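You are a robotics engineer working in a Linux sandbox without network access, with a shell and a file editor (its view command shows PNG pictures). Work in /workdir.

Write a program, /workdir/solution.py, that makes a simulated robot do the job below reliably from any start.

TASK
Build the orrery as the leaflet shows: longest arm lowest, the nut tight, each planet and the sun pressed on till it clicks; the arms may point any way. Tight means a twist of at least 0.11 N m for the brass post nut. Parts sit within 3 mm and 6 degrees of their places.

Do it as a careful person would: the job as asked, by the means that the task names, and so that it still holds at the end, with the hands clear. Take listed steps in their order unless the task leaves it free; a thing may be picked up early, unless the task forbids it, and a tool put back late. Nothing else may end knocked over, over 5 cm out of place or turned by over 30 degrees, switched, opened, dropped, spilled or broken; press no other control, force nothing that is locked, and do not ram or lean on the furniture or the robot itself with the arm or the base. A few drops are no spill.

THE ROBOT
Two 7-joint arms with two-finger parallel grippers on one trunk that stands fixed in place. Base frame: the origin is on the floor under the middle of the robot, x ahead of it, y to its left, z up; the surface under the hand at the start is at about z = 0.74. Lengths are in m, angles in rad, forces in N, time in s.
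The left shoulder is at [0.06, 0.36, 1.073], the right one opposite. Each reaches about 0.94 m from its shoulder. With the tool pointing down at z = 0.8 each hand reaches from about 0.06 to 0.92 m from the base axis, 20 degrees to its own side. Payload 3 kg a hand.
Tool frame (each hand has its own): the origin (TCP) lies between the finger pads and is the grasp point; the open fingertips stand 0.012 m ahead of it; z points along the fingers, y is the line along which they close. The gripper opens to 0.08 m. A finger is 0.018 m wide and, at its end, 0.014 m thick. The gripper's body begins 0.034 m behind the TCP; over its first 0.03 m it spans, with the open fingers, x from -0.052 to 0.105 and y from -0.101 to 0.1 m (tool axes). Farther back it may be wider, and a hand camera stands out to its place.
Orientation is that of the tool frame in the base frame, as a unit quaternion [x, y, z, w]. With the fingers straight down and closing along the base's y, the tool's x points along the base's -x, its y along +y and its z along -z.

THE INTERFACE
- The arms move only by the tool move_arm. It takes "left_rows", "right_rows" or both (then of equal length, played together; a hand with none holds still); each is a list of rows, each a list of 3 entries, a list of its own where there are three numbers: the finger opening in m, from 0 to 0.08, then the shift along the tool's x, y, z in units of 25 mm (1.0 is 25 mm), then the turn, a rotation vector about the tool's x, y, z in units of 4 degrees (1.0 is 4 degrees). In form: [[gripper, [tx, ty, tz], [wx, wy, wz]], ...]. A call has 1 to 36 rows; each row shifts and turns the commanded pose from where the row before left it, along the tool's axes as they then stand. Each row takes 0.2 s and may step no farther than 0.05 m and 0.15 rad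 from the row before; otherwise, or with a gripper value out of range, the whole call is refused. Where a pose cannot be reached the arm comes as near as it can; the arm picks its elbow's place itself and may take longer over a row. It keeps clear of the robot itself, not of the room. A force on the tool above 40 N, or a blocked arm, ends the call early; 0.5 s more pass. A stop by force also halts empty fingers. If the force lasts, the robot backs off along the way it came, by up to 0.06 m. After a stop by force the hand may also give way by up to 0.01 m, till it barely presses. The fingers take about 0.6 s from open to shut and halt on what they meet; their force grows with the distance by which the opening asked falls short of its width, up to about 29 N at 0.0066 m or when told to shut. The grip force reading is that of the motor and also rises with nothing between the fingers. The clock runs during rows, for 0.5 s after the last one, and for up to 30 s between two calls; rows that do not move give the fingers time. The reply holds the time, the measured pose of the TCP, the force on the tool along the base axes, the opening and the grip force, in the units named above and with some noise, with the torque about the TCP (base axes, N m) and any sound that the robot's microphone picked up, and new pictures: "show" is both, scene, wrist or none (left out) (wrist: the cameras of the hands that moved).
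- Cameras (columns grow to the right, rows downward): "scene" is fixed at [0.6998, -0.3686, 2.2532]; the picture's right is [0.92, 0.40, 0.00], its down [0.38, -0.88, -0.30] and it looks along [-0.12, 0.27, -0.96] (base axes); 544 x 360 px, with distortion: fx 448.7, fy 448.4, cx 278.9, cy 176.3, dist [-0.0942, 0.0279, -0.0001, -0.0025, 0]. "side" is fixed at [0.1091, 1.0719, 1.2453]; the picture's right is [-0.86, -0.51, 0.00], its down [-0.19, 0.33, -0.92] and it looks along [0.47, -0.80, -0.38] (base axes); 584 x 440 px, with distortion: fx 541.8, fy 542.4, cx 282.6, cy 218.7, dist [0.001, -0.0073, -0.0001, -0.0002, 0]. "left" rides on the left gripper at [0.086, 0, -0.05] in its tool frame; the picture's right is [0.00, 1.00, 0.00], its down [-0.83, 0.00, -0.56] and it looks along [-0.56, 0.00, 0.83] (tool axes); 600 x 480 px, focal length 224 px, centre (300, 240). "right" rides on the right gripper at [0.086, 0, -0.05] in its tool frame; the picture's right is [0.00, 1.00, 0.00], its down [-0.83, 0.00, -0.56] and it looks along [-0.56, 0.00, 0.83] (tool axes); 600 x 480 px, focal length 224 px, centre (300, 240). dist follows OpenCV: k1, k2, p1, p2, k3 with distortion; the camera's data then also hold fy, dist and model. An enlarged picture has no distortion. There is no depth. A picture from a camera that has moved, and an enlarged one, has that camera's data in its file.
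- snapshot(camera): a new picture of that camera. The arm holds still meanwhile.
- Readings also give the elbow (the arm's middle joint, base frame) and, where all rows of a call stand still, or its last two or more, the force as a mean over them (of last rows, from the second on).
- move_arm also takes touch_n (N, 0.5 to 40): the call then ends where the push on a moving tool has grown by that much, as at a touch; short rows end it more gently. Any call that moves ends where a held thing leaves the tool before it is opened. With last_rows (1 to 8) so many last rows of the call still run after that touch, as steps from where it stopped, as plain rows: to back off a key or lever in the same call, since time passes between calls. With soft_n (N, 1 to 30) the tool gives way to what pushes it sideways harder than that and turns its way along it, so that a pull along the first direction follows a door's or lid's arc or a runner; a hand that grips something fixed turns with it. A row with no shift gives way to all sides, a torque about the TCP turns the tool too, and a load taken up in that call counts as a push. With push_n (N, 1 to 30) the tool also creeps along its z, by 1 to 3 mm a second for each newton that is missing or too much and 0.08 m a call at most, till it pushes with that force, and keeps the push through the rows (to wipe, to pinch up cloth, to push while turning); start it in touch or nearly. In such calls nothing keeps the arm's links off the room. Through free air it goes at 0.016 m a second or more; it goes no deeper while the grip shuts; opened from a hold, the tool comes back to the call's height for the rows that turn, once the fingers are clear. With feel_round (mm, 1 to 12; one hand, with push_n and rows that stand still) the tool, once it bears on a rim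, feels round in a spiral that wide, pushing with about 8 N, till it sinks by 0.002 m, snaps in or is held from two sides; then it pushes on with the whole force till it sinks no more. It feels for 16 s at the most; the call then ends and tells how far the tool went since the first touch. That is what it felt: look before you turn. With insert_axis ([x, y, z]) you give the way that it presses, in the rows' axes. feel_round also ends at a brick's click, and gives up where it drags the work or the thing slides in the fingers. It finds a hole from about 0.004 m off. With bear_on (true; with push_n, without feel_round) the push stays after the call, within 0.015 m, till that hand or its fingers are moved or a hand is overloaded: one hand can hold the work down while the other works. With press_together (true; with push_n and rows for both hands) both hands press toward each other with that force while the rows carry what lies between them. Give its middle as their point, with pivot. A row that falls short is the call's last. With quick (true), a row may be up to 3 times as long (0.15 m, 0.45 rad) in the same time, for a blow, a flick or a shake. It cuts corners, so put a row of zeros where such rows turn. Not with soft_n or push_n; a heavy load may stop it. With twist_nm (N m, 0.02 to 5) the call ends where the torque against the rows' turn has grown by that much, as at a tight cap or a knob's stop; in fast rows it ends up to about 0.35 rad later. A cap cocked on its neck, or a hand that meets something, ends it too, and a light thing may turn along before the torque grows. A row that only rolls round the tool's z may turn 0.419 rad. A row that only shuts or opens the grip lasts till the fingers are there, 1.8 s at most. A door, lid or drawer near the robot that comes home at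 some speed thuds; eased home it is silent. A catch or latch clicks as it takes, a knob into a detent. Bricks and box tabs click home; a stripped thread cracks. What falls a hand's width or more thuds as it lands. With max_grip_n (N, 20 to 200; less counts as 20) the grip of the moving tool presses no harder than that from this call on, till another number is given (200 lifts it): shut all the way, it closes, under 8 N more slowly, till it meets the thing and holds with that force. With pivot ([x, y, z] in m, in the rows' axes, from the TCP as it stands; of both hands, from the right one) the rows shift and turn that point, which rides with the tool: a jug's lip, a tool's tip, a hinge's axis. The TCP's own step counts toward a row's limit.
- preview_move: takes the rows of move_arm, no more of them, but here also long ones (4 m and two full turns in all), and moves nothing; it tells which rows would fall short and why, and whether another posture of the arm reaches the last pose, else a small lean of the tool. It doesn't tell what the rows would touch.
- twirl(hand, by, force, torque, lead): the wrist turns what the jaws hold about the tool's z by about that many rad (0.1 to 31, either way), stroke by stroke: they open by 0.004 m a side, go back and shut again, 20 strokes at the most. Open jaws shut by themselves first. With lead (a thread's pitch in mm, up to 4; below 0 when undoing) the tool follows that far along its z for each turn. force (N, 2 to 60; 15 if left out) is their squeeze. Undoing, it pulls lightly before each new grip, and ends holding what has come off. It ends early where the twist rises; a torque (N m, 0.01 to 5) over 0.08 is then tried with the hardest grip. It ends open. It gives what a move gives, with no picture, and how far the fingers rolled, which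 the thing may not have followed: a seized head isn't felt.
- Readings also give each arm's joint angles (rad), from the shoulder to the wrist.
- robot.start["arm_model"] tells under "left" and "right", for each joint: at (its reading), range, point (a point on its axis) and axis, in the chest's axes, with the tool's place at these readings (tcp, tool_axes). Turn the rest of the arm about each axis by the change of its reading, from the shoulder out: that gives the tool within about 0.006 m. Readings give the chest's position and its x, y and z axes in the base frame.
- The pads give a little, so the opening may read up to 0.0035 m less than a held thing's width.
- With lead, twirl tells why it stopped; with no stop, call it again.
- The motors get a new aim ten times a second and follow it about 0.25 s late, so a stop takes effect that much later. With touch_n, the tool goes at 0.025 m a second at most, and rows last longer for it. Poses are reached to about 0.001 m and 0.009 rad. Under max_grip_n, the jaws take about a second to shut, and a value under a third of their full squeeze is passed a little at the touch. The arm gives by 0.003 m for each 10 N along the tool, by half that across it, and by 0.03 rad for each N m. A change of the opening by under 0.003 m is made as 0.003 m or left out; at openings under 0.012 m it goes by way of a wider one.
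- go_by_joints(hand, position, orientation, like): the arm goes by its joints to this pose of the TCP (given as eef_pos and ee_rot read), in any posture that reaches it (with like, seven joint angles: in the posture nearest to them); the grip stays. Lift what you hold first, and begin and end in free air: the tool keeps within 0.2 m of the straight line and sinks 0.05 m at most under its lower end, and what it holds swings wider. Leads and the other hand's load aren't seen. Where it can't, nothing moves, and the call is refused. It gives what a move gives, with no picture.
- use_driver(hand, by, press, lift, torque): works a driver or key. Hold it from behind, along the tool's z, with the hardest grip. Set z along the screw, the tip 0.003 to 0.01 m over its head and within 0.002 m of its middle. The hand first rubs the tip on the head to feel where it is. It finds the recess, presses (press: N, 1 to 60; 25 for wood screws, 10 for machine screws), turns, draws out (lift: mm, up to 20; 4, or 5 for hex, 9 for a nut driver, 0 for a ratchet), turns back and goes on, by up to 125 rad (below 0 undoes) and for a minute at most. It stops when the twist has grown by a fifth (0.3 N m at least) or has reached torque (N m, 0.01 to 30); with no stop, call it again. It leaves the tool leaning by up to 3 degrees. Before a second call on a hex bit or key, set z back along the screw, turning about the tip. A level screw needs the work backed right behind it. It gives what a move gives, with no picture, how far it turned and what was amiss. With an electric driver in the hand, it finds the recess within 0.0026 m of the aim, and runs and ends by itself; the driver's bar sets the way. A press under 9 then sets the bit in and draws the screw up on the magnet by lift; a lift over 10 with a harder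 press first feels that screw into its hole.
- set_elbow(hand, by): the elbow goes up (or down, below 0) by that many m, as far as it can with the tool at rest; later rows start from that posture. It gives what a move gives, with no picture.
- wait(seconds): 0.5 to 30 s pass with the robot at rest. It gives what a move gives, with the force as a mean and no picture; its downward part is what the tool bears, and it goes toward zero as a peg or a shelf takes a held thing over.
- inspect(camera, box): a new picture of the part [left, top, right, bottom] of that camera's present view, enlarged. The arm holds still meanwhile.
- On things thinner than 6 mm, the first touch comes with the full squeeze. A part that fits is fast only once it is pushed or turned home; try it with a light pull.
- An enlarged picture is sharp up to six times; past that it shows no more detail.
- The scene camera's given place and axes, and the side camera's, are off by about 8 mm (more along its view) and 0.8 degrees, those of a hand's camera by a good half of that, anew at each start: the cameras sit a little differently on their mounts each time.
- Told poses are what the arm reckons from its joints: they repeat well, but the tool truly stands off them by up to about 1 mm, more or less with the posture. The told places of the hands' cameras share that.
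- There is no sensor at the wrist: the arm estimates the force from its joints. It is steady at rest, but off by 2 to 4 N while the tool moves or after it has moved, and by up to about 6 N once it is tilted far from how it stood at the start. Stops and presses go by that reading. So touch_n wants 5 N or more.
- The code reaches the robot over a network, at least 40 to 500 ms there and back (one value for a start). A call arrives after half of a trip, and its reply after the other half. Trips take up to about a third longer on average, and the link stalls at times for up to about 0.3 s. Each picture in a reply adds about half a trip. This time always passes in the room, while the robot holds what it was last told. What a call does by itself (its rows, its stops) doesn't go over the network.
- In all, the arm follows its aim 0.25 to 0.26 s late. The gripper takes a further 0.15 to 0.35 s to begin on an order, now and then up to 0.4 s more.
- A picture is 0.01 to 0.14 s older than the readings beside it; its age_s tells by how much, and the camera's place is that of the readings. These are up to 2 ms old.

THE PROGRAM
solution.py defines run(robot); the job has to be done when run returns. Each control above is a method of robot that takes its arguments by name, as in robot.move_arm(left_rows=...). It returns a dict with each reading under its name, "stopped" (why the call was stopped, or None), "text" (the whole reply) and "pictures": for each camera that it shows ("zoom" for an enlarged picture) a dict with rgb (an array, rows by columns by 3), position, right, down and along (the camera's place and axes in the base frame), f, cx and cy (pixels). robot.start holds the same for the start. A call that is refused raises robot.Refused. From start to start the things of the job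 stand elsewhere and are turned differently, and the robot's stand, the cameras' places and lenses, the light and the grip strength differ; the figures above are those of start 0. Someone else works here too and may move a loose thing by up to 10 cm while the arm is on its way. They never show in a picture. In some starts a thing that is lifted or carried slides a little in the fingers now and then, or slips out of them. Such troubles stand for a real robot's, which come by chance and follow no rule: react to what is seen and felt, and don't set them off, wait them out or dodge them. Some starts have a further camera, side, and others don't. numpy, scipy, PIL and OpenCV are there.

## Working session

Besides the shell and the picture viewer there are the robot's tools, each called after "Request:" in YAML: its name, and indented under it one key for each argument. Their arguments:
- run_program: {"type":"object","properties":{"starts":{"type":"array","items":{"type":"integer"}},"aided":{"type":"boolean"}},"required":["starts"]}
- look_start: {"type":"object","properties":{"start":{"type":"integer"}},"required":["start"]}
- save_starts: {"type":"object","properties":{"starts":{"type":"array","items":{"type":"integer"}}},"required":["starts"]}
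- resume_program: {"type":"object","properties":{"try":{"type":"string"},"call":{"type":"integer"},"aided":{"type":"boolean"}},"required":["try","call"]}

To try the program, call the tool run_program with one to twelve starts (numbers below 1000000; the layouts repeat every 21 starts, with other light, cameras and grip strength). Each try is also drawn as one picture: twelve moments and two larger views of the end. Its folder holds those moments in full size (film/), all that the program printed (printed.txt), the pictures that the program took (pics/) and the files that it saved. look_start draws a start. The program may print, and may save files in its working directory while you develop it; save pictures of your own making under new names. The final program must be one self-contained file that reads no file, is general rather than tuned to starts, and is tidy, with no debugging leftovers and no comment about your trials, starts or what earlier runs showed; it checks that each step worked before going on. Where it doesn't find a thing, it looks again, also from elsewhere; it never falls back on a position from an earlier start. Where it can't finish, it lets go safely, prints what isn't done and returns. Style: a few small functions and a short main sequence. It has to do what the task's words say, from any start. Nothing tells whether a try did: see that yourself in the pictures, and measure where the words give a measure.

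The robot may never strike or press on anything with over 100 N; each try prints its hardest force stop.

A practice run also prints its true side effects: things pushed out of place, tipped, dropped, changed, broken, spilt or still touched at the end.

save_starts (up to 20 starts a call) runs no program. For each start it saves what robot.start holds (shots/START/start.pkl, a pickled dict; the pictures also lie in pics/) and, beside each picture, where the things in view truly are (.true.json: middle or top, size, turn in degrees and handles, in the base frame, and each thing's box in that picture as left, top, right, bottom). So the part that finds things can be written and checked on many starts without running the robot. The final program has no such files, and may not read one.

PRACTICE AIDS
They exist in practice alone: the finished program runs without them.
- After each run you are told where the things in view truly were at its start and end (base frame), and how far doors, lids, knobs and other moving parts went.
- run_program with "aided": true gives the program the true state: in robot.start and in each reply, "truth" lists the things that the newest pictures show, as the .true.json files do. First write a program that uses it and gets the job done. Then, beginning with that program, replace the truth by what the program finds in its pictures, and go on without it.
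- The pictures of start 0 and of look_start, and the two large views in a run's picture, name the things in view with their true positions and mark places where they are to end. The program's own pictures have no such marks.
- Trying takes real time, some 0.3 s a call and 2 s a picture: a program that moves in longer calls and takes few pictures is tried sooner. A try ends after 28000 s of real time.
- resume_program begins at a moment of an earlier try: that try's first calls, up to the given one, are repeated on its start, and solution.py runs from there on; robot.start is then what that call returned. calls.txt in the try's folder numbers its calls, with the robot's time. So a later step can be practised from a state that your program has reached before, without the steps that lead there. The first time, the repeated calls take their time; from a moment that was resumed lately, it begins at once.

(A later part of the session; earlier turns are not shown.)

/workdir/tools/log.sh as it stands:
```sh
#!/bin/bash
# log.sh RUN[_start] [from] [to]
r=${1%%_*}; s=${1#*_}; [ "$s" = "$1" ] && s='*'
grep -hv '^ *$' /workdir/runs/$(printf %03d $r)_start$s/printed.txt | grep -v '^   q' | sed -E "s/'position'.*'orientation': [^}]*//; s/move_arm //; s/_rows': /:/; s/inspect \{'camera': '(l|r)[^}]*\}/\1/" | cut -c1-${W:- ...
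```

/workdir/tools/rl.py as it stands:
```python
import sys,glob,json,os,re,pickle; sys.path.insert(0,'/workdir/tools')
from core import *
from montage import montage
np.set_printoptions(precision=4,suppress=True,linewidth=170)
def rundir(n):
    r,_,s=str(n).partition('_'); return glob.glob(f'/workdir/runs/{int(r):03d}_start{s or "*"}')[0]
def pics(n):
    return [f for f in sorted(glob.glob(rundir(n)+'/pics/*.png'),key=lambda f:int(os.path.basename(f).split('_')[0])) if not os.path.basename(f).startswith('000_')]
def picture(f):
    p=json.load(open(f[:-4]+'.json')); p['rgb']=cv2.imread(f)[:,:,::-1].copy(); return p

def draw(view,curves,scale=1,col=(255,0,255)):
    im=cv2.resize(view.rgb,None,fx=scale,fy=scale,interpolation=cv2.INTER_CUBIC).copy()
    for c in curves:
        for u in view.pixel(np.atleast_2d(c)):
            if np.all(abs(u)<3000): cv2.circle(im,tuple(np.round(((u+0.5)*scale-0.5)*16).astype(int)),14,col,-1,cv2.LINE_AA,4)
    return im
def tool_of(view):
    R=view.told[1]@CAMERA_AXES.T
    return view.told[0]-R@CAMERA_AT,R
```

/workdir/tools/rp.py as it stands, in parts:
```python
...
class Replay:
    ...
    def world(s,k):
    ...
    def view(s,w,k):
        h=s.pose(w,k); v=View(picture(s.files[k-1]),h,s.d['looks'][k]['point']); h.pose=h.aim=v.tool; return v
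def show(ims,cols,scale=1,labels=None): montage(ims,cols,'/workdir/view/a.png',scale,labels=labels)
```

```bash
cd /workdir && cat src/60_planning.py src/70_steps.py src/90_main.py
```

```text
# ---------------------------------------------------------------- planning

def handle(part):
    """Where the fingers take a part, in its own frame, and how wide it is there."""
    if part.kind == "arm":
        return part.solids[-1].centre, 2 * part.solids[-1].half[0]
    return 0.021 * UP * (part.kind == "nut"), 2 * part.bounds.half[0]


def grips(world, part, opening, fine):
    """Tool poses in which the fingers can close on the part without scraping what it lies on, and their costs."""
    (point, width), pole = handle(part), axis(part.pose)
    centre, bar = carried(part.pose, point), part.pose[:3, 0]
    yaws, pitches = grid(np.arange(0, 360, 4 if fine else 15), np.linspace(-33, 33, 12 if fine else 7))
    R = tool(yaws + heading(pole if abs(pole[2]) < 0.7 else bar), pitches)
    askew = abs(90 - angle(R[..., 1], pole))
    if part.kind in ("planet", "sun"):
        R = R[askew < 70]
    else:
        R = R[askew < 14.5]
        R = swing(R[..., 1], unit(np.cross(pole, np.cross(R[..., 1], pole)))) @ R
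    k, aside = grid(np.arange(len(R)), np.linspace(-0.006, 0.006, 7) if fine else [0])
    R, centres = R[k], centre + aside[:, None] * R[k, :, 0]
    across = np.linspace(width / 2, opening / 2 + 0.016, 4)
    tips = carried(pose(centres, R), np.column_stack(grid([-0.009, 0.009], [*across, *-across], [0.0116])))
    lift = np.maximum((world.floor(tips) + 0.0013 - tips[..., 2]).max(1), 0.0025)
    poses = pose(centres + lift[:, None] * UP, R)
    (x, y, z), (beside, _, ahead) = (pole @ R).T, carried(inv(poses), centre).T
    costs = abs(np.degrees(np.arctan2(-x, -z)) - LEANS[part.kind]) / 20 + 6 * abs(y) + lift / 0.005 + abs(aside) / 0.002
    if part.kind == "arm":
        costs += (90 - abs(90 - angle(R[..., 1], bar))) / 15
    on_pads = (abs(beside) < 0.007) & (ahead < 0.0105)
    return poses[on_pads], costs[on_pads]


def picks(world, part, things, fine=False):
    """The ways to pick the part up from among the things, as hand, pose and opening; the best first."""
    found, others = [], [thing for thing in things if thing is not part]
    for spare, penalty in [(0.016, 0), (0.009, 2)][fine:]:
        opening = handle(part)[1] + spare
        poses, costs = grips(world, part, opening, fine)
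        if not len(poses):
            continue
        margin = clearance(beads_at(shifted(poses, 0.005 * UP), gripper(round(1000 * opening)).beads), others, 0.006)
        costs = costs + penalty + (0.006 - margin) / 0.001
        for rank, hand in enumerate(world.nearest_hands(place(part.pose))):
            gaps = hand.check_way(poses, HOVER * UP, opening, things + hand.other.parked, 0.0003)[1]
            found += [(cost + 0.3 * rank, hand, T, opening) for cost, T in
                      zip((costs + world.jitter(len(costs)))[gaps > 0.0003], poses[gaps > 0.0003])]
    return [choice[1:] for choice in sorted(found, key=lambda choice: choice[0])]


def choose_pick(world, part, *plans):
    """The best way to pick the part up that lets the first plan work, or else the next."""
    choices = picks(world, part, world.things()) or picks(world, part, world.things(), fine=True)
    for plan in plans:
        tried = set()
        for hand, T, opening in choices:
            grasp = inv(T) @ part.pose
            sort = hand, *np.round(6 * axes(grasp)[:, 0 if part.kind == "arm" else 2]), round(6 * grasp[0, 2])
            if sort not in tried and len(tried) < 24 and plan(world, hand, part, grasp):
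                return hand, T, opening
            tried.add(sort)
    raise NoWay(f"no hand can pick up the {part.name}")


def seatings(world, hand, part, grasp, things):
    """Tool poses that put the part on its seat, with their postures and costs."""
    turns = np.array([0, 5, -5, 10, -10, 18, -18]) if part.kind == "arm" else YAWS
    seats, opening = world.seat(part) @ pose(np.zeros(3), spin(turns)), handle(part)[1] + RELEASE
    goals, way = seats @ inv(grasp), (world.joint(part).depth + 0.025) * UP
    q, gaps = hand.check_way(goals, way, opening, things, 0.0015)
    gaps = np.minimum(gaps, hand.check_way(goals, -RETREAT * axis(goals), opening, things, 0.0015)[1])
    if part.kind == "arm":
        bar = part.beads[part.beads[:, 0] > 0.03]
        for rise in np.linspace(0.003 * UP, way, 12):
            gaps = np.minimum(gaps, clearance(beads_at(shifted(seats, rise), bar), things))
    costs = 0.01 / np.maximum(gaps, 1e-4) + abs(turns) / 3 * (part.kind == "arm") + world.jitter(len(gaps))
    return goals[gaps > 0.0015], q[gaps > 0.0015], costs[gaps > 0.0015]


def holds(world, helper, arm, things):
    """Tool poses in which the helper can take the arm by its rod, with their postures and costs; the best first."""
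    yaws, pitches, depths = grid(YAWS, [-100, -90, -82, 35, 45], [0.024, 0.032])
    poses = pose(carried(arm.pose, socket_top(arm) - depths[:, None] * UP), swing(UP, axis(arm.pose)) @ tool(yaws, pitches))
    q, gaps = helper.check_way(poses, -RETREAT * axis(poses), ROD_OPENING, things, 0.002)
    others = [thing for thing in things if thing is not arm]
    margin = clearance(beads_at(poses, gripper(round(1000 * ROD_OPENING)).beads), others)
    costs = 0.01 / np.maximum(np.minimum(margin, 3 * gaps), 1e-4) + 0.5 * (pitches > 0) + world.jitter(len(gaps))
    order = [k for k in np.argsort(costs) if gaps[k] > 0.002]
    return list(zip(poses[order], q[order], costs[order]))


def plan_fit(world, hand, part, grasp):
    """The tool's pose with the part on its seat and, for a planet, the other hand's on the rod; None if there is none."""
    things = [thing for thing in world.things() if thing is not part]
    goals, q, costs = seatings(world, hand, part, grasp, things)
    if not len(goals):
        return None
    if part.kind != "planet":
        return goals[(costs + abs(q - hand.joints).max(1) / 4).argmin()], None
    arm, plans = world.joint(part).base, []
    mouth, eyes = carried(arm.pose, socket_top(arm) + 0.004 * UP), carried(goals, CAMERA_AT) + 0.011 * UP
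    for hold, posture, cost in holds(world, hand.other, arm, things)[:30]:
        helper, eye = hand.other.body(posture, ROD_OPENING), carried(hold, CAMERA_AT)
        gaps = hand.check_way(goals, 0.035 * UP, handle(part)[1] + RELEASE, helper, 0.004)[1]
        for k in np.flatnonzero(gaps > 0.004):
            over = shifted(goals[k], 0.011 * UP)
            both = [*things, *helper, gripper(round(1000 * handle(part)[1])).at(over), part.at(over @ grasp)]
            apart = abs(90 - angle(eye - mouth, eyes[k] - mouth))
            if apart < 55 and in_sight(np.array([eye, eyes[k]]), mouth, both, 0.004).all():
                plans.append((cost + costs[k] + 0.02 / gaps[k] + (apart / 35) ** 2, goals[k], hold))
        if len(plans) > 12:
            break
    return min(plans, key=lambda plan: plan[0])[1:] if plans else None


def free_spots(world, part):
    """Level places, within both hands' reach if may be, that lie far from all else and from the orrery to be."""
    spots = world.corner + np.column_stack(grid(np.arange(0.07, 0.37, 0.03), np.arange(0.2, 1.15, 0.03), [0]))
    spots[:, 2] = world.floor(spots)
    level = (world.floor(spots[:, None] + 0.035 * toward(YAWS)) == spots[:, 2:]).all(1)
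    things = [t for t in world.things() + world.ghosts() if t is not part and t.kind not in ("room", "tray")]
    things += [Thing("posts", "tray", tray.solids[1:], tray.pose) for tray in world.props[:2]]
    columns = spots[:, None] + np.arange(0.01, 0.17, 0.02)[:, None] * UP
    room = clearance(np.concatenate([columns, 0 * columns[..., :1]], 2), things, 0.12)
    costs = 0.2 / np.maximum(room, 1e-3) + 4 * np.maximum(abs(spots[:, 1]) - 0.2, 0) + world.jitter(len(room))
    return spots[level][np.argsort(costs[level])[:14]]


def plan_rest(world, hand, part, grasp):
    """A tool pose that sets the part down on a free spot, as upright as it can rest; None if there is none."""
    pitches, opening = np.arange(-75, 61, 1.5), handle(part)[1] + RELEASE
    leans, load = pose(np.zeros(3), tool(0 * pitches, pitches)), beads_at(grasp, part.beads)
    part_low, hand_low = ((beads_at(leans, beads) @ [0, 0, 1, -1]).min(1) for beads in (load, gripper(round(1000 * opening)).beads))
    height, tilts = np.maximum(0.0005 - part_low, 0.0025 - hand_low), np.array([angle(R[:, 2], UP) for R, _ in rests(part)])
    off = abs(angle(axis(leans @ grasp), UP)[:, None] - tilts)
    costs = (off + 0.3 * tilts + 500 * (off > 4) * (part.kind == "arm")).min(1) + 1000 * (height + part_low > 0.005)
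    things = [thing for thing in world.things() if thing is not part]
    spots = free_spots(world, part)
    for k in np.argsort(costs)[:24:4]:
        spot, yaws = grid(np.arange(len(spots)), YAWS)
        goals = pose(spots[spot] + height[k] * UP, tool(yaws, pitches[k] + 0 * yaws))
        q, gaps = hand.check_way(goals, HOVER * UP, opening, things + hand.other.parked, 0.0005)
        gaps = np.minimum(gaps, hand.check(shifted(goals, -RETREAT * axis(goals)), opening, things)[1])
        beads = beads_at(goals, load)
        level = np.ptp(world.floor(beads[..., :3]), axis=1) == 0
        clear = clearance(beads + [0, 0, 0.008, 0], things + world.ghosts(), 0.008) > 0.006
        good = np.flatnonzero((gaps > 0.0005) & level & clear)
        if len(good) and costs[k] < 500:
            return goals[good[(spot / 3 + abs(q - hand.joints).max(1))[good].argmin()]], None
    return None


# ---------------------------------------------------------------- taking and setting down

def pick(world, hand, part, goal, opening):
    """Comes down over the part, takes it and lifts it."""
    hand.other.park()
    hand.grip(opening)
    hand.travel(shifted(goal, HOVER * UP))
    hand.move(goal, touch_n=9)
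    point, width = handle(part)
    if place(hand.pose)[2] < place(goal)[2] + 0.003:
        hand.grip(0)
    if not -0.007 < hand.width - width < 0.003:
        hand.grip(opening)
        hand.move(shifted(goal, HOVER * UP))
        raise Failed(f"the fingers did not get the {part.name}")
    grasp = inv(hand.pose) @ part.pose
    hand.held, hand.grasp = part, shifted(grasp, -carried(grasp, point) * [0, 1, 0])
    on_post = norm(place(part.pose)[:2] - place(world.stand.pose)[:2]) < 0.008
    rise = max(HOVER, on_post * (TABLE_Z + POST_HEIGHT + 0.01 - place(part.pose)[2]))
    if hand.move(shifted(hand.aim, rise * UP), touch_n=12):
        hand.move(goal, touch_n=9)
        hand.let_go()
        raise Failed(f"the {part.name} is caught")


def lay_down(world, hand):
    """Sets the held part down on a free spot."""
    hand.other.park()
    plan = plan_rest(world, hand, hand.held, hand.grasp)
    if not plan:
        raise NoWay(f"there is no place to set the {hand.held.name} down")
    hand.travel(shifted(plan[0], HOVER * UP))
    hand.move(plan[0], touch_n=9)
    hand.let_go()


def clear_site(world):
    """Moves aside the loose parts that the arms to come would shut in or knock against."""
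    for part in (world.parts[name] for name in ORDER):
        ghosts = world.ghosts(part)
        if part.fitted or part.pose is None or not ghosts:
            continue
        gap = clearance(beads_at(part.pose[None], part.beads), ghosts, 0.12)[0]
        if gap < 0.008 or gap < 0.12 and not picks(world, part, [t for t in world.things() if t.kind == "room" or t.fitted] + ghosts):
            with suppress(NoWay):
                find(world, part)
                hand, goal, opening = choose_pick(world, part, plan_rest)
                pick(world, hand, part, goal, opening)
                lay_down(world, hand)
                find(world, part)


# ---------------------------------------------------------------- putting together

def show_hole(world, hand):
    """Looks at the held sun from three sides till its hole is seen; if it is not, it lies under a finger."""
    sun = hand.held
    for yaw, pitch in ((0, None), (90, -90), (-90, 0)):
        if pitch is not None:
            x, y, z, turned = grid([0.2, 0.12], [0.2, 0.1, 0.3], [0.2, 0.25, 0.3], [0, 15, -15])
            poses = pose(np.column_stack([world.corner[0] + x, hand.sign * y, TABLE_Z + z]), tool(hand.sign * yaw + turned, pitch + 0 * z))
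            hand.other.park()
            hand.travel(poses[np.argmax(hand.check(poses, hand.width, hand.obstacles())[1] > 0.02)])
            hand.other.face(place(sun.pose), 10, 0.17, 90 * hand.sign)
        T = find_hole(sun, (hand if pitch is None else hand.other).look(place(sun.pose), 0.08))
        if T is not None:
            hand.grasp = pose(place(hand.grasp), axes(inv(hand.pose) @ T))
            return
    hand.grasp = pose(place(hand.grasp), spin(90, [1, 0, 0]))


def watch(world, hand):
    """Measures the held part and what it goes onto, with both hands' cameras."""
    part, joint = hand.held, world.joint(hand.held)
    mouth = carried(joint.seat, joint.tip + joint.depth * UP)
    middle = (carried(joint.base.pose, mouth) + carried(part.pose, joint.tip)) / 2
    views = [eye.look(middle, 0.045 + max(2 * handle(part)[1], 0.03)) for eye in (hand, hand.other)]
    part.pose, others, grip = views[0].tool @ hand.grasp, world.covers(part, joint.base), handle(part)[0]
    about_y, about_x = grid(np.arange(-180, 180, 6) * (part.kind != "sun"), np.arange(-60, 61, 10) if part.kind == "planet" else [0])
    turns = spin(about_y, views[0].tool[:3, 1]) @ spin(about_x, views[0].tool[:3, 0])
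    slid = pose(carried(part.pose, grip) - turns @ axes(part.pose) @ grip, turns @ axes(part.pose))
    part.pose, mark = best_fit(part, views, Evidence(part, views, others), [part.pose[None], slid], grip, others + [joint.base])
    base = Patch(joint.base, mouth, 0.06, (2, 2, 2, 2, 2, 0.1) if part.kind in ("planet", "ring") else (2, 2, 0.7, 0.1, 0.1, 0.1))
    joint.base.pose = locate(base, views, others + [part])
    (joint.base.pose,), match = refine([base], views, others + [part], 0.0005)
    (part.pose, joint.base.pose), both = refine([Patch(part, grip), base], views, others + [part, joint.base], 0.001)
    hand.grasp = inv(views[0].tool) @ part.pose
    print("watch", round(mark, 2), round(match, 2), round(both, 2))
    if match < 0.3:
        raise Failed(f"the {joint.base.name} is not where it was")
    if both < 0.35:
        raise Failed(f"the {part.name} cannot be made out in the fingers")


def offset(world, part):
    """The part's seat, turned as the part is; how far its leading point is from its place, and how far it leans."""
    seat, tip = world.seat(part), world.joint(part).tip
    seat = pose(place(seat), swing(axis(part.pose), axis(seat)) @ axes(part.pose))
    return seat, carried(inv(seat), carried(part.pose, tip)) - tip, angle(axis(part.pose), axis(seat))


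def line_up(world, hand, bias=np.zeros(3)):
    """Brings the held part to 3 mm over what it goes onto; gives the tool's pose with the part on its seat."""
    part, depth = hand.held, world.joint(hand.held).depth
    for k in range(6):
        watch(world, hand)
        seat, miss, lean = offset(world, part)
        print("miss", np.round(1000 * (miss - bias - depth * UP), 2), round(lean, 1))
        if norm((miss - bias)[:2]) < 0.0004 + 0.0001 * k and lean < 2 + 0.3 * k and miss[2] < depth + 0.006:
            return shifted(hand.aim, -miss[2] * axis(seat))
        above = [seat @ pose(bias + (depth + gap) * UP) @ inv(part.pose) @ hand.aim for gap in (0.011, 0.003)]
        things = [thing for thing in hand.obstacles() if thing is not world.joint(part).base]
        if lean > 25 or hand.check(np.array(above), hand.width, things)[1].min() < 0:
            raise NoWay(f"the {part.name} has turned too far in the fingers")
        hand.move(above[0], 0.04)
        hand.move(above[1], 0.012)
    raise Failed(f"the {part.name} cannot be lined up")


def slide_on(world, hand):
    """Slides an arm down the post, with a look to see that its hub has passed the shoulder below the thread."""
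    arm = hand.held
    past = world.joint(arm).depth - (POST_HEIGHT - SHOULDER_HEIGHT) - 0.008
    for bias in np.array([[0.5, 0, 0], [1, 0, 0], [0.3, 0.6, 0], [0.3, -0.6, 0]]) / 1000:
        home = line_up(world, hand, bias)
        over = hand.aim
        hand.move(shifted(home, past * UP), 0.015, touch_n=9)
        watch(world, hand)
        print("past", np.round(1000 * (offset(world, arm)[1] - past * UP), 1))
        if abs(offset(world, arm)[1][2] - past) < 0.003:
            return hand.move(shifted(home, -0.008 * socket_top(arm)[0] * UP), touch_n=10)
        hand.move(shifted(over, 0.006 * UP), 0.03)
    raise Failed(f"the {arm.name} does not slide onto the post")


def set_on(world, hand):
    """Lowers the nut onto the start of the thread, or the ring to just over Saturn's flange."""
    hand.move(shifted(line_up(world, hand), (0.008 if hand.held.kind == "nut" else 0.001) * UP), 0.012, touch_n=8)


def press_on(world, hand):
    """Presses the sun or a planet on, in small steps, till it clicks."""
    home, up = line_up(world, hand), axis(world.seat(hand.held))
    rest, world.told = hand.force, ""
    for height in np.arange(world.joint(hand.held).depth, -0.03, -0.0015):
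        hand.move(shifted(home, height * up), 0.012)
        if "snap" in world.told:
            return hand.move(home, 0.02)
        if (hand.force - rest) @ up > 32:
            break
    raise Failed(f"the {hand.held.name} did not click")


def steady(world, helper, arm, hold):
    """Takes the arm by its rod, so that it cannot give way."""
    within = inv(arm.pose) @ hold
    helper.grip(ROD_OPENING)
    helper.travel(shifted(hold, -RETREAT * axis(hold)))
    measure_arm(world, arm, [helper.look(carried(arm.pose, socket_top(arm) - 0.03 * UP), 0.13)], 12)
    hold = arm.pose @ within
    for back in (0.02, 0):
        helper.move(shifted(hold, -back * axis(hold)), 0.03)
    helper.grip(0)
    if not 0.002 < helper.width < 0.012:
        raise Failed(f"the fingers did not get the {arm.name}")


def put_on(world, hand, goal, hold):
    """Carries the held part to the orrery and puts it on, while the other hand watches or steadies the arm."""
    part, joint, helper = hand.held, world.joint(hand.held), hand.other
    above = shifted(goal, (joint.depth + 0.022) * UP)
    mouth = carried(world.seat(part), joint.tip + joint.depth * UP)
    try:
        if hold is None:
            helper.park()
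        else:
            if norm((place(hand.pose) - mouth)[:2]) < 0.25:
                hand.park()
            steady(world, helper, joint.base, hold)
        hand.travel(above)
        if hold is None:
            helper.face(mouth, 25, 0.2, unlike=carried(above, CAMERA_AT), besides=hand.body(hand.linkage.solve(goal[None])[0][0]))
        try:
            {"arm": slide_on, "nut": set_on, "ring": set_on}.get(part.kind, press_on)(world, hand)
            hand.let_go()
        except Failed:
            hand.move(shifted(hand.aim, (place(above) - place(hand.aim))[2] * UP), 0.03)
            raise
    finally:
        if hold is not None and helper.opening == 0:
            helper.let_go()


def tighten(world, nut):
    """Takes the nut from straight above and turns it down till it is tight."""
    point = carried(nut.pose, (NUT_HEIGHT - 0.002) * UP)
    poses, opening = pose(point, tool(YAWS)), handle(nut)[1] + 0.008
    options = [(gap + 0.001 * world.jitter(1)[0] - 0.002 * abs(q[6]), hand, T) for hand in world.hands
               for T, q, gap in zip(poses, *hand.check_way(poses, HOVER * UP, opening, world.things(), 0.001)) if gap > 0.001]
    if not options:
        raise NoWay("no hand gets at the nut")
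    _, hand, goal = max(options, key=lambda option: option[0])
    hand.other.park()
    hand.grip(opening)
    hand.travel(shifted(goal, 0.035 * UP))
    (nut.pose,), _ = refine([Patch(nut, NUT_HEIGHT * UP, spread=(2, 2, 0.1, 0.5, 0.5, 0.1))], [hand.look(point, 0.08)], world.covers(nut), 0.003)
    goal = pose(carried(nut.pose, (NUT_HEIGHT - 0.002) * UP), axes(goal))
    hand.move(shifted(goal, 0.02 * UP), 0.04)
    hand.move(goal, 0.015, touch_n=9)
    tight = 0
    for _ in range(6):
        if tight < 2:
            world.told = ""
            hand.call("twirl", hand=hand.side, by=20, force=20, torque=TORQUE, lead=1.5)
            tight += "rose to the torque" in world.told
    hand.aim = hand.pose
    hand.grip(opening)
    hand.move(shifted(hand.aim, HOVER * UP), 0.05)
    return tight == 2


def seated(world, part):
    """Looks from two sides whether the part sits on its seat; where it hangs over it instead, notes its pose."""
    joint = world.joint(part)
    views = two_looks(world, carried(world.seat(part), part.bounds.centre), 2 * norm(part.bounds.half) + 0.06, 25, 35)
    others = world.covers(part, joint.base)
    if part.kind in ("planet", "ring"):
        base = Patch(joint.base, place(joint.seat), 0.06, (2, 2, 2, 2, 2, 0.1))
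        joint.base.pose = locate(base, views, others + [part.at(world.seat(part))])
        (joint.base.pose,), _ = refine([base], views, others + [part.at(world.seat(part))], 0.0005)
    turns = spin(np.arange(-45, 46, 1.5)) @ spin(2, [0, 1, 0]) if part.kind == "arm" else np.eye(3)[None]
    rises = np.arange(0, joint.depth + 0.002, 0.002)[:, None, None] * UP
    seeds, evidence = world.seat(part) @ pose(rises, turns).reshape(-1, 4, 4), Evidence(part, views)
    count = 1 if part.kind == "planet" else None
    patch = Patch(part.at(seeds[evidence.score(seeds, count).argmax()]), np.zeros(3), spread=(1.5, 1.5, 2, 2, 2, 2))
    patch.thing.pose = locate(patch, views, others + [joint.base])
    for slack in (0.003 * (part.kind == "arm"), 0):
        (patch.thing.pose,), match = refine([patch], views, others + [joint.base], slack)
    mark = 0.5 * match + 0.7 * evidence.score(patch.thing.pose[None], count)[0] + 0.2 * ("snap" in world.told)
    print("seated mark", round(mark, 2), round(match, 2))
    if mark < LIKELY:
        return False
    part.pose = patch.thing.pose
    _, miss, lean = offset(world, part)
    print("seated", np.round(1000 * miss, 1), round(lean, 1))
    return norm(miss[:2]) < 0.004 and miss[2] < (0.0035 if part.kind == "arm" else 0.0022) and lean < (5 if part.kind == "ring" else 10)


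# ---------------------------------------------------------------- the job

def mount(world, part):
    """One go at a part: puts it on, or sets it down where the next go has a better chance."""
    find(world, part)
    hand, goal, opening = choose_pick(world, part, plan_fit, plan_rest)
    pick(world, hand, part, goal, opening)
    for _ in range(3):
        if part.kind == "sun":
            show_hole(world, hand)
        plan = plan_fit(world, hand, part, hand.grasp)
        if not plan:
            break
        try:
            return put_on(world, hand, *plan)
        except Failed as trouble:
            if not hand.held:
                raise
            print(f"Trying again: {trouble}.")
            world.setbacks += 1
            review(world)
    lay_down(world, hand)


def build(world, part):
    """Goes at a part till it is seen to sit on its seat."""
    world.setbacks = 0
    for _ in range(8):
        world.told = ""
        try:
            if part.kind == "arm":
                clear_site(world)
            mount(world, part)
        except Failed as trouble:
            print(f"Trying again: {trouble}.")
            world.setbacks += 1
        if part.pose is not None and norm(place(part.pose) - place(world.seat(part))) < 0.15 and place(part.pose)[2] > TABLE_Z + 0.03:
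            if part.kind == "nut":
                tighten(world, part)
            review(world)
            if seated(world, part):
                part.fitted = True
                return
    raise Failed(f"the {part.name} would not go on")
```

```bash
cd /workdir && cat exp/full.py tools/mk.py tools/dev.py tools/rp.py tools/sub.py tools/build.sh tools/gist.sh tools/brief.sh tools/fake.py
```

```text
def save_state(w):
    return dict(parts={n:(p.pose,p.fitted) for n,p in w.parts.items()},props=[p.pose for p in w.props],corner=w.corner,mount={h.side:h.mount for h in w.hands},cast={h.side:h.cast for h in w.hands})
def load_state(w,d):
    for n,(T,f) in d['parts'].items(): w.parts[n].pose=None if T is None else np.array(T); w.parts[n].fitted=f
    for p,T in zip(w.props,d['props']): p.pose=None if T is None else np.array(T)
    w.corner=np.array(d['corner']); w.room=make_room(*w.corner[:2]); w.unseen=[]
    for h in w.hands: h.mount,h.cast=np.array(d['mount'][h.side]),np.array(d['cast'][h.side])
STATE=None; STEPS=ORDER; BASE=0; EACH=130
#CONFIG
def go(robot):
    w=World(robot); robot.n=BASE; states={}; looks={}
    look=Hand.look
    def keep(h,point,span):
        v=look(h,point,span); looks[robot.pic]=dict(side=h.side,own=(h.joints,h.width),other=(h.other.joints,h.other.width),depth=v.f/v.scale,point=point,state=save_state(w),held=[(k.side,k.held.name,k.grasp) for k in w.hands if k.held]); return v
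    Hand.look=keep
    try:
        if STATE: load_state(w,STATE)
        else: take_stock(w); print('STOCK missing',[n for n,p in w.parts.items() if p.pose is None])
        for name in STEPS:
            if w.parts[name].fitted: continue
            states[robot.n]=save_state(w); print('STEP',name,'at call',robot.n); robot.limit=robot.n+EACH+150*(name==ORDER[0])
            build(w,w.parts[name])
        states[robot.n]=save_state(w); print('DONE at call',robot.n)
    finally:
        pickle.dump(dict(states=states,looks=looks,start={k:v for k,v in robot.start.items() if k!='pictures'},truth=robot.truth),open('log.pkl','wb'))
"""mk.py [RUN_START CALL] [python lines...]: builds solution.py with exp/full.py, resuming from a saved state."""
import sys,os,pickle,glob,numpy as np
a=sys.argv[1:]; cfg=''
def plain(x):
    if isinstance(x,dict): return {k:plain(v) for k,v in x.items()}
    if isinstance(x,(list,tuple)): return [plain(v) for v in x]
    return x.tolist() if isinstance(x,(np.ndarray,np.generic)) else x
if a and a[0][0].isdigit():
    r,_,s=a[0].partition('_'); d=pickle.load(open(glob.glob(f'/workdir/runs/{int(r):03d}_start{s or "*"}')[0]+'/log.pkl','rb'))
    cfg=f"STATE={plain(d['states'][int(a[1])])!r}; BASE={a[1]}\n"; a=a[2:]
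open('/workdir/exp/cur.py','w').write(open('/workdir/exp/full.py').read().replace('#CONFIG',cfg+'\n'.join(a)))
os.system('/workdir/tools/build.sh cur')


# ================= development harness (not part of the final program)
import pickle, time as _time
np.set_printoptions(precision=4, suppress=True, linewidth=170)
class Budget(BaseException): pass
class Spy:
    def __init__(s, robot):
        s._r = robot; s.n = 0; s.limit = 1e9; s.pic = 0; s.start = robot.start; s.Refused = robot.Refused; s.truth = {t['name']: t for t in robot.start.get('truth') or []}; s.t = robot.start['t']; s.cpu = _time.process_time()
    def __getattr__(s, name):
        f = getattr(s._r, name)
        def call(**kw):
            cpu = _time.process_time() - s.cpu; cpu = f'cpu{cpu:.0f}' if cpu > 2 else ''
            s.n += 1
            if s.n > s.limit: raise Budget()
            try: r = f(**kw)
            except s.Refused as e: print(f'#{s.n} REFUSED', name, e); raise
            finally: s.cpu = _time.process_time()
            s.t = r.get('t', s.t); s.last = r
            for t in r.get('truth') or []: s.truth[t['name']] = t
            extra = [l for l in r['text'].split('\n') if not l.startswith(('t:', 'left_', 'right_', 'chest', 'left joints', 'right joints', 'truth')) and 'times; it has' not in l and l.strip()]
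            opts = {k: v for k, v in kw.items() if k not in ('hand', 'position', 'orientation', 'like', 'left_rows', 'right_rows')}
            if name in ('inspect', 'snapshot'):
                s.pic += 1; print(f'#{s.n} pic{s.pic}', kw['camera'], cpu, extra or '')
            elif 'left_eef_pos' in r:
                h = kw.get('hand') or ('left' if 'left_rows' in kw else 'right'); R = Rotation.from_quat(r[h + '_ee_rot']).as_matrix()
                yp = f"y{heading(np.cross(R[:, 1], UP)):.0f} p{np.degrees(np.arctan2(-R[2, 0], -R[2, 2])):.0f}"
                print(f'#{s.n} t={s.t:.0f}', h[0].upper(), name[:4], opts or '', r[h + '_eef_pos'], yp, 'F', np.round(r[h + '_contact_force']).astype(int).tolist(), 'w', r[h + '_gripper_width'], cpu, extra or '')
            else: print(f'#{s.n}', name, opts, extra)
            return r
        return call
    def true(s, name):
        return next(t for n, t in s.truth.items() if name in n)
def quiet(): print(' ' * 2100)
def run(robot):
    try: go(Spy(robot))
    except (Failed, robot.Refused, Budget) as e: print('FAILED', repr(e))
    finally: quiet()
"""replay: R=Replay('39_1'); w=R.world(pic); v=R.view(w,pic)"""
from sv import *
class Replay:
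    def __init__(s,run):
        s.run=run; s.d=pickle.load(open(rundir(run)+'/log.pkl','rb')); s.files=[f for f in pics(run) if f.endswith('zoom.png')]; s.truth=s.d['truth']; s.files=s.files[-max(s.d['looks']):]
    def world(s,k):
        w=World(Stub(s.d['start'])); e=s.d['looks'][k]; d=e['state']
        for n,(T,f) in d['parts'].items(): w.parts[n].pose=None if T is None else np.array(T); w.parts[n].fitted=f
        for p,T in zip(w.props,d['props']): p.pose=T
        w.corner=np.array(d['corner']); w.room=make_room(*w.corner[:2]); w.unseen=[]; w.truth=s.truth
        for h in w.hands: h.mount,h.cast=np.array(d['mount'][h.side]),np.array(d['cast'][h.side])
        for side,name,grasp in e['held']:
            h=getattr(w,side); h.held,h.grasp=w.parts[name],grasp
        s.pose(w,k); return w
    def pose(s,w,k):
        e=s.d['looks'][k]; h=getattr(w,e['side']); (h.joints,h.width),(h.other.joints,h.other.width)=e['own'],e['other']
        for g in w.hands: g.pose=g.aim=g.linkage.forward(g.joints[None])[2][0]
        return h
    def view(s,w,k):
        h=s.pose(w,k); v=View(picture(s.files[k-1]),h,s.d['looks'][k]['point']); h.pose=h.aim=v.tool; return v
def show(ims,cols,scale=1,labels=None): montage(ims,cols,'/workdir/view/a.png',scale,labels=labels)
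def sub(path,old,new):
    path='/workdir/src/'+[f for f in __import__('os').listdir('/workdir/src') if f.startswith(str(path))][0]
    s=open(path).read(); assert s.count(old)==1,(path,old,s.count(old)); open(path,'w').write(s.replace(old,new))
def between(path,first,after,new):
    path='/workdir/src/'+[f for f in __import__('os').listdir('/workdir/src') if f.startswith(str(path))][0]
    s=open(path).read(); assert s.count(first)==1,(first,s.count(first)); a=s.index(first); b=s.index(after,a+1) if after else len(s); open(path,'w').write(s[:a]+new+s[b:])
#!/bin/bash
# build.sh [experiment]  -> solution.py
cd /workdir
if [ -z "$1" ]; then cat src/*.py > solution.py; else cat src/*.py tools/dev.py exp/$1.py > solution.py; fi
cat src/*.py > tools/core.py
python3 -m py_compile solution.py
#!/bin/bash
# gist.sh RUN : only the non-call lines, one line per step
W=200 /workdir/tools/log.sh $1 | sed -E "s/^#([0-9]+).*\[('.*)\]$/@\1 \2/" | grep -v "^#\|^arm${2:+\\|$2}" | tr '\n' ';' | sed 's/STEP/\nSTEP/g; s/  */ /g; s/\[ /[/g'; echo
#!/bin/bash
# brief.sh RUN from to : compact log
W=260 /workdir/tools/log.sh $1 | grep -v "^arm\|pic" | sed -E "s/\{.touch_n.: ([0-9]+)\}/T\1/; s/ t=[0-9]+//; s/  +/ /g; s/, /,/g; s/\b0\.([0-9]{3})[0-9]/.\1/g; s/ go_b/ go/; s/ move / /" | cut -c1-170 | sed -n "${2:-1},${3:-\$}p"
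"""A stand-in robot that only moves (no physics, no pictures), for trying the planner offline."""
import sys,pickle,time,json; sys.path.insert(0,'/workdir/tools')
from core import *
np.set_printoptions(precision=3,suppress=True,linewidth=170)
class Fake:
    class Refused(Exception): pass
    def __init__(s,n,verbose=False):
        s.start=pickle.load(open(f'/workdir/shots/{n}/start.pkl','rb')); s.state={k:v for k,v in s.start.items() if k!='pictures'}; s.verbose=verbose; s.n=0
        s.link={k:Linkage(s.start,k) for k in ('left','right')}
    def go_by_joints(s,hand,position,orientation,like):
        s.n+=1; s.state.update({hand+'_eef_pos':position,hand+'_ee_rot':orientation,hand+'_joint angles':like,'stopped':None,'text':''})
        R=Rotation.from_quat(orientation).as_matrix()
        if s.verbose: print('  ',hand,np.array(position),f"y{heading(np.cross(R[:, 1], UP)):.0f} p{np.degrees(np.arctan2(-R[2, 0], -R[2, 2])):.0f}",np.round(like,1))
        return dict(s.state)
```

```bash
cd /workdir && export OMP_NUM_THREADS=1 && cat tools/sv.py | head -40; grep -n "pic\|watch\|miss\|Trying\|STEP" runs/048_start1/printed.txt | cut -c1-150 | tail -75
```

```text
from rl import *
class Stub:
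    def __init__(s,start): s.start=start
def load(n,run=38,name='survey.pkl'):
    d=pickle.load(open(rundir(f'{run}_{n}')+'/'+name,'rb')); w=World(Stub(d['start'])); V=[]
    for h in w.hands: h.mount,h.cast=d['mount'][h.side],d['cast'][h.side]
    for e in d['views']:
        h=w.left if e['side']=='left' else w.right
        (h.joints,h.width),(h.other.joints,h.other.width)=e['own'],e['other']; V.append(View(e['picture'],h,e['point'])); V[-1].tag=e['tag']; V[-1].point=e['point']
    w.corner=d['corner']; w.room=make_room(*w.corner[:2]); w.truth=d['truth']; w.V=V; w.d=d
    w.S=[v for v in V[2:] if v.tag=='stock' and abs(v.point[2]-TABLE_Z)<1e-6]
    return w
def ortho(w,views=None,z=0.745,res=0.002):
    X,Y=np.meshgrid(w.corner[0]+np.arange(.66,-.06,-res),w.corner[1]+np.arange(1.5,-0.04,-res),indexing='ij'); P=np.dstack([X,Y,X*0+z])
    out=np.zeros(X.shape+(3,),np.uint8); best=np.full(X.shape,9.)
    for v in views or w.S:
        u=v.pixel(P); d=np.where(v.inside(u),norm(P-v.eye,axis=-1),9); m=d<best; out[m]=sample(v.rgb,u)[m]; best=np.minimum(best,d)
    out[int(.66/res),::5]=out[::5,int(1.5/res)]=(255,0,255)
    return out
def overlay(view,things,scale=1):
    return draw(view,[carried(t.pose,c)[wt>0] for t in things for c,wt in Patch(t,np.zeros(3)).outline(view,[])],scale)
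def crop(view,thing,px=260,about=None,span=None,things=()):
    p=carried(thing.pose,thing.bounds.centre if about is None else about); u=view.pixel(p); half=max(24,(span/2 if span else 1.2*norm(thing.bounds.half))*view.f/((p-view.eye)@view.axes[:,2])); k=px/2/half
    M=np.array([[k,0,px/2-k*u[0]],[0,k,px/2-k*u[1]]]); im=cv2.warpAffine(view.rgb,M,(px,px),flags=cv2.INTER_CUBIC)
    for t in (thing,*things):
      for c,wt in Patch(t,np.zeros(3)).outline(view,[]):
        for q in view.pixel(carried(t.pose,c))[wt>0]: cv2.circle(im,tuple(np.round((q*k+M[:,2])*16).astype(int)),10,(255,0,255),-1,cv2.LINE_AA,4)
    return im
def error(w,part):
    """Distance between the truth's middle and that of the found pose, and the tilts."""
    key=part.name.split()[0]+(' arm' if part.kind=='arm' else ' ball' if part.kind=='planet' else '')
    t=[t for n,t in w.truth.items() if n.endswith(key)]
    if not t: return None
    return 1000*norm(carried(part.pose,part.bounds.centre)-t[0]['centre']), angle(axis(part.pose),UP)-t[0]['tilt']
1:STEP mars at call 483
4:#486 pic1 right  
6:#488 pic2 right  
19:#500 pic3 right  
21:#502 pic4 right  
30:#510 pic5 left  
37:#516 pic6 right  
38:#517 pic7 left  
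39:watch 0.53 0.9 0.7
40:miss [ 0.66 -2.07 23.42] 1.0
43:#520 pic8 right  
44:#521 pic9 left  
45:watch 0.56 0.84 0.74
46:miss [-0.03 -0.46  2.41] 1.3
64:#539 pic10 left  
75:#541 pic11 left  
77:#543 pic12 left  
80:STEP earth at call 543
82:#545 pic13 left  
84:#547 pic14 left  
99:#561 pic15 right  
101:#563 pic16 right  
113:#574 pic17 right  
119:#579 pic18 left  
120:#580 pic19 right  
121:watch 0.51 0.56 0.4
122:miss [18.82 -4.07 33.85] 66.6
126:Trying again: the earth has turned too far in the fingers.
131:#588 pic20 right  
145:#593 pic21 right  
151:#598 pic22 left  
152:#599 pic23 right  
153:watch 0.37 0.71 0.51
154:miss [-5.52  2.53 16.67] 13.1
157:#602 pic24 left  
158:#603 pic25 right  
159:watch 0.42 0.75 0.53
160:miss [-16.21   9.97  29.72] 109.4
164:Trying again: the earth has turned too far in the fingers.
169:#611 pic26 right  
187:#620 pic27 right  
189:#622 pic28 right  
192:#624 pic29 right  
194:#626 pic30 right  
196:#628 pic31 right  
198:#630 pic32 right  
208:Trying again: the right hand finds no clear way to [0.544 0.035 0.856].
212:#642 pic33 right  
225:#646 pic34 right  
237:Trying again: the left arm: it found no way there; nothing moved.
241:#660 pic35 right  
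254:#664 pic36 right  
260:#669 pic37 left  
261:#670 pic38 right  
262:watch 0.53 0.49 0.5
263:miss [ 2.46  4.02 19.66] 0.5
266:#673 pic39 left  
267:#674 pic40 right  
268:watch 0.46 0.66 0.62
269:miss [ 2.39 -5.26  2.78] 1.7
272:#677 pic41 left  
273:#678 pic42 right  
274:watch 0.44 0.57 0.55
275:miss [ 0.24 -0.36  3.2 ] 0.5
```

```bash
cd /workdir/tools && export OMP_NUM_THREADS=1 && cat > /tmp/a.py <<'E'
from rp import *
R=Replay('48_1'); ims=[]
for k in (13,14,15,16,18,19,22,23,24,25,37,38):
    w=R.world(k); v=R.view(w,k); p=w.parts['earth']
    ims.append(cv2.resize(v.rgb,(400,320)))
show(ims,4,1)
E
PYTHONPATH=. python3 /tmp/a.py; ./brief.sh 48_1 62 112
```

```text
close earth 0.73
#548 L [.495,.225,.919] y165 p24 F [-1,-1,-2] w .034 cpu4 
#549 L go [.485,.230,.905] y80 p-33 F [0,1,0] w .034 
#550 L go [.486,.231,.815] y80 p-33 F [1,2,2] w .034 
#551 L T9 [.485,.230,.756] y80 p-33 F [1,2,-1] w .034 
#552 L [.485,.230,.755] y80 p-33 F [1,1,-1] w .018 
#553 L T12 [.485,.231,.816] y80 p-33 F [1,1,-3] w .018 
#554 L go [0.486,.231,1.0462] y80 p-33 F [-1,1,-2] w .018 
#555 L go [.610,-.122,.826] y90 p-29 F [0,3,0] w .018 
#556 L T9 [.610,-.121,0.766] y90 p-29 F [0,2,0] w .018 
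#557 L [.610,-.121,.766] y90 p-29 F [0,2,0] w .029 
#558 L [.610,-.099,.805] y90 p-29 F [-1,1,-1] w .029 
#559 L go [.339,.380,1.1197] y-0 p0 F [1,0,-1] w .029 
#560 R go [.577,-.124,.899] y0 p20 F [0,-1,-1] w .024 
#562 R go [.624,-0.131,.903] y150 p10 F [0,-1,-2] w .024 
close earth 0.73
#564 R go [.340,-.380,1.12] y-0 p-0 F [1,0,-1] w .024 cpu6 
#565 L [.340,.380,1.1197] y0 p-0 F [0,2,-2] w .035 
#566 L go [0.61,-.120,.824] y131 p-22 F [-2,2,-1] w .035 
#567 L T9 [.610,-.120,.763] y131 p-22 F [-1,3,0] w .035 
#568 L [.610,-.120,.764] y131 p-22 F [-1,4,0] w .017 
#569 L T12 [.610,-.119,.824] y131 p-22 F [-2,4,-2] w .017 
#570 L go [.581,.184,1.0659] y-115 p-1 F [-2,1,-1] w .017 
#571 L go [.340,.380,1.1201] y0 p0 F [0,1,-1] w .017 
#572 R [.340,-.380,1.1201] y-0 p-0 F [0,-1,-1] w .015 
#573 R go [.554,.041,.879] y-60 p-81 F [2,0,1] w .015 
#575 R [.541,.060,.874] y-59 p-81 F [3,0,0] w .015 
#576 R [0.532,.077,.870] y-59 p-81 F [3,0,0] w .015 
#577 R [.532,.077,0.871] y-59 p-82 F [4,1,0] w .004 
#578 L go [0.529,.082,.940] y-68 p43 F [0,2,0] w .017 
watch 0.51 0.56 0.4
miss [18.82 -4.07 33.85] 66.6
#581 L [0.529,.082,.940] y-68 p43 F [0,2,0] w .017 
#582 R [.532,.077,.871] y-59 p-82 F [1,0,0] w .015 
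#583 R [0.554,.039,.877] y-59 p-82 F [1,0,0] w .015 
Trying again: the earth has turned too far in the fingers.
#584 L go [.339,.380,1.12] y-0 p-0 F [0,1,-1] w .017 
#585 R go [.553,.038,.917] y-60 p-82 F [1,0,0] w .015 
#586 R go [.548,.101,1.1055] y15 p10 F [0,-2,-2] w .015 
#587 R go [.547,.101,1.0654] y15 p10 F [1,-1,0] w .015 
dial 0.75 [.601 .115 .759]
#589 R [.547,.101,1.0654] y15 p10 F [1,-1,0] w .015 cpu4 
#590 R go [.547,.101,1.1054] y15 p10 F [0,-1,-2] w .015 
#591 R go [.544,.035,.947] y-75 p-99 F [1,0,1] w .015 
#592 R go [.544,0.035,.857] y-75 p-100 F [1,0,1] w .015 
#594 R [.536,.059,.859] y-76 p-100 F [1,0,1] w .015 
#595 R [.531,.078,.862] y-76 p-100 F [1,-1,1] w .015 
#596 R [.531,.078,.862] y-76 p-100 F [3,-1,0] w 0.005 
#597 L go [.531,.076,.948] y55 p-22 F [-1,2,0] w .017 
watch 0.37 0.71 0.51
miss [-5.52 2.53 16.67] 13.1Traceback (most recent call last):
  File "/tmp/a.py", line 1, in <module>
    from rp import *
  File "/workdir/tools/rp.py", line 2, in <module>
    from sv import *
  File "/workdir/tools/sv.py", line 1, in <module>
    from rl import *
  File "/workdir/tools/rl.py", line 2, in <module>
    from core import *
  File "/workdir/tools/core.py", line 7, in <module>
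    import cv2
ModuleNotFoundError: No module named 'cv2'
```

View /workdir/view/a.png

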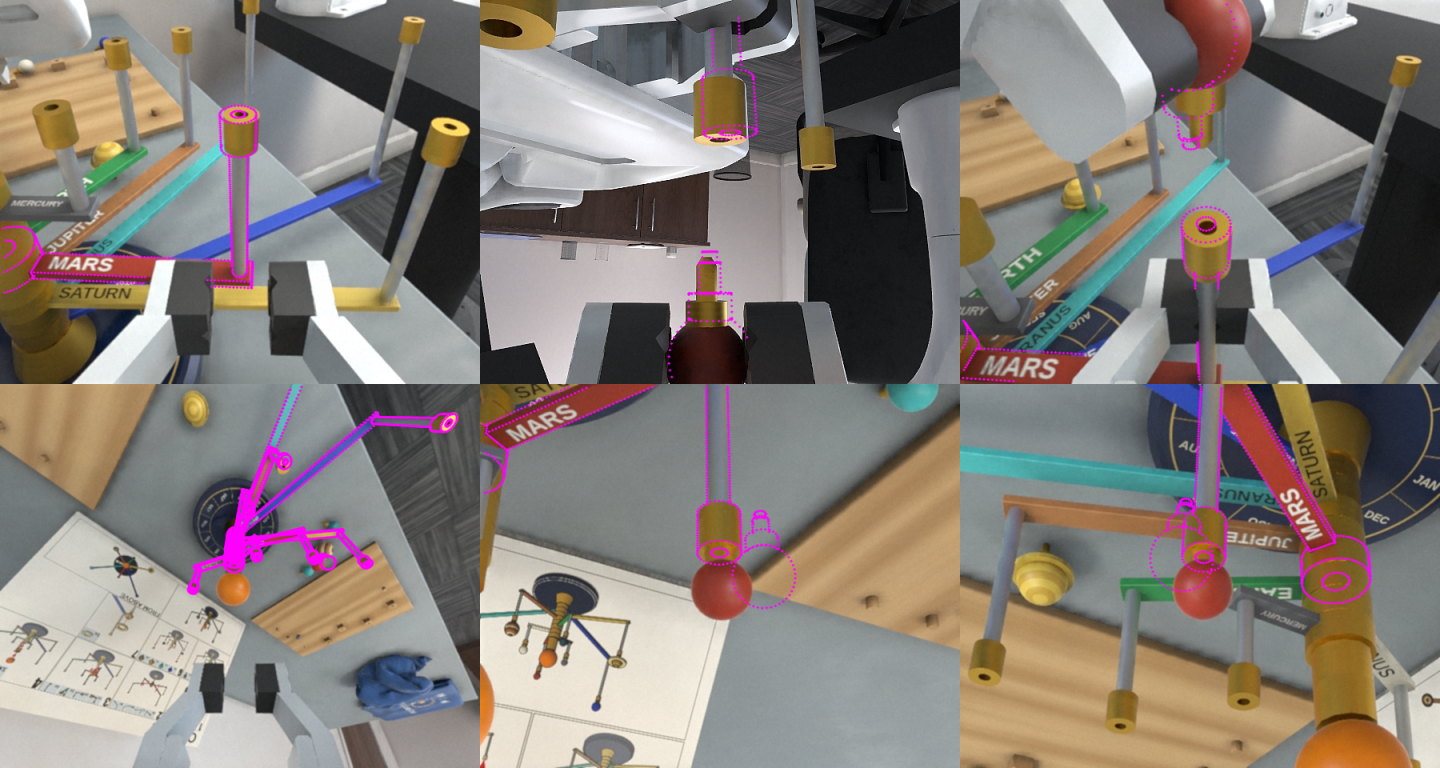

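```bash
cd /workdir/tools && export OMP_NUM_THREADS=1 && cat > py.sh <<'E'
#!/bin/bash
# py.sh : run python from stdin with the tools importable
export OMP_NUM_THREADS=1; cd /workdir/tools; python3 - "$@"
E
chmod +x py.sh; ./py.sh < /tmp/a.py
```

```text
(no output)
```

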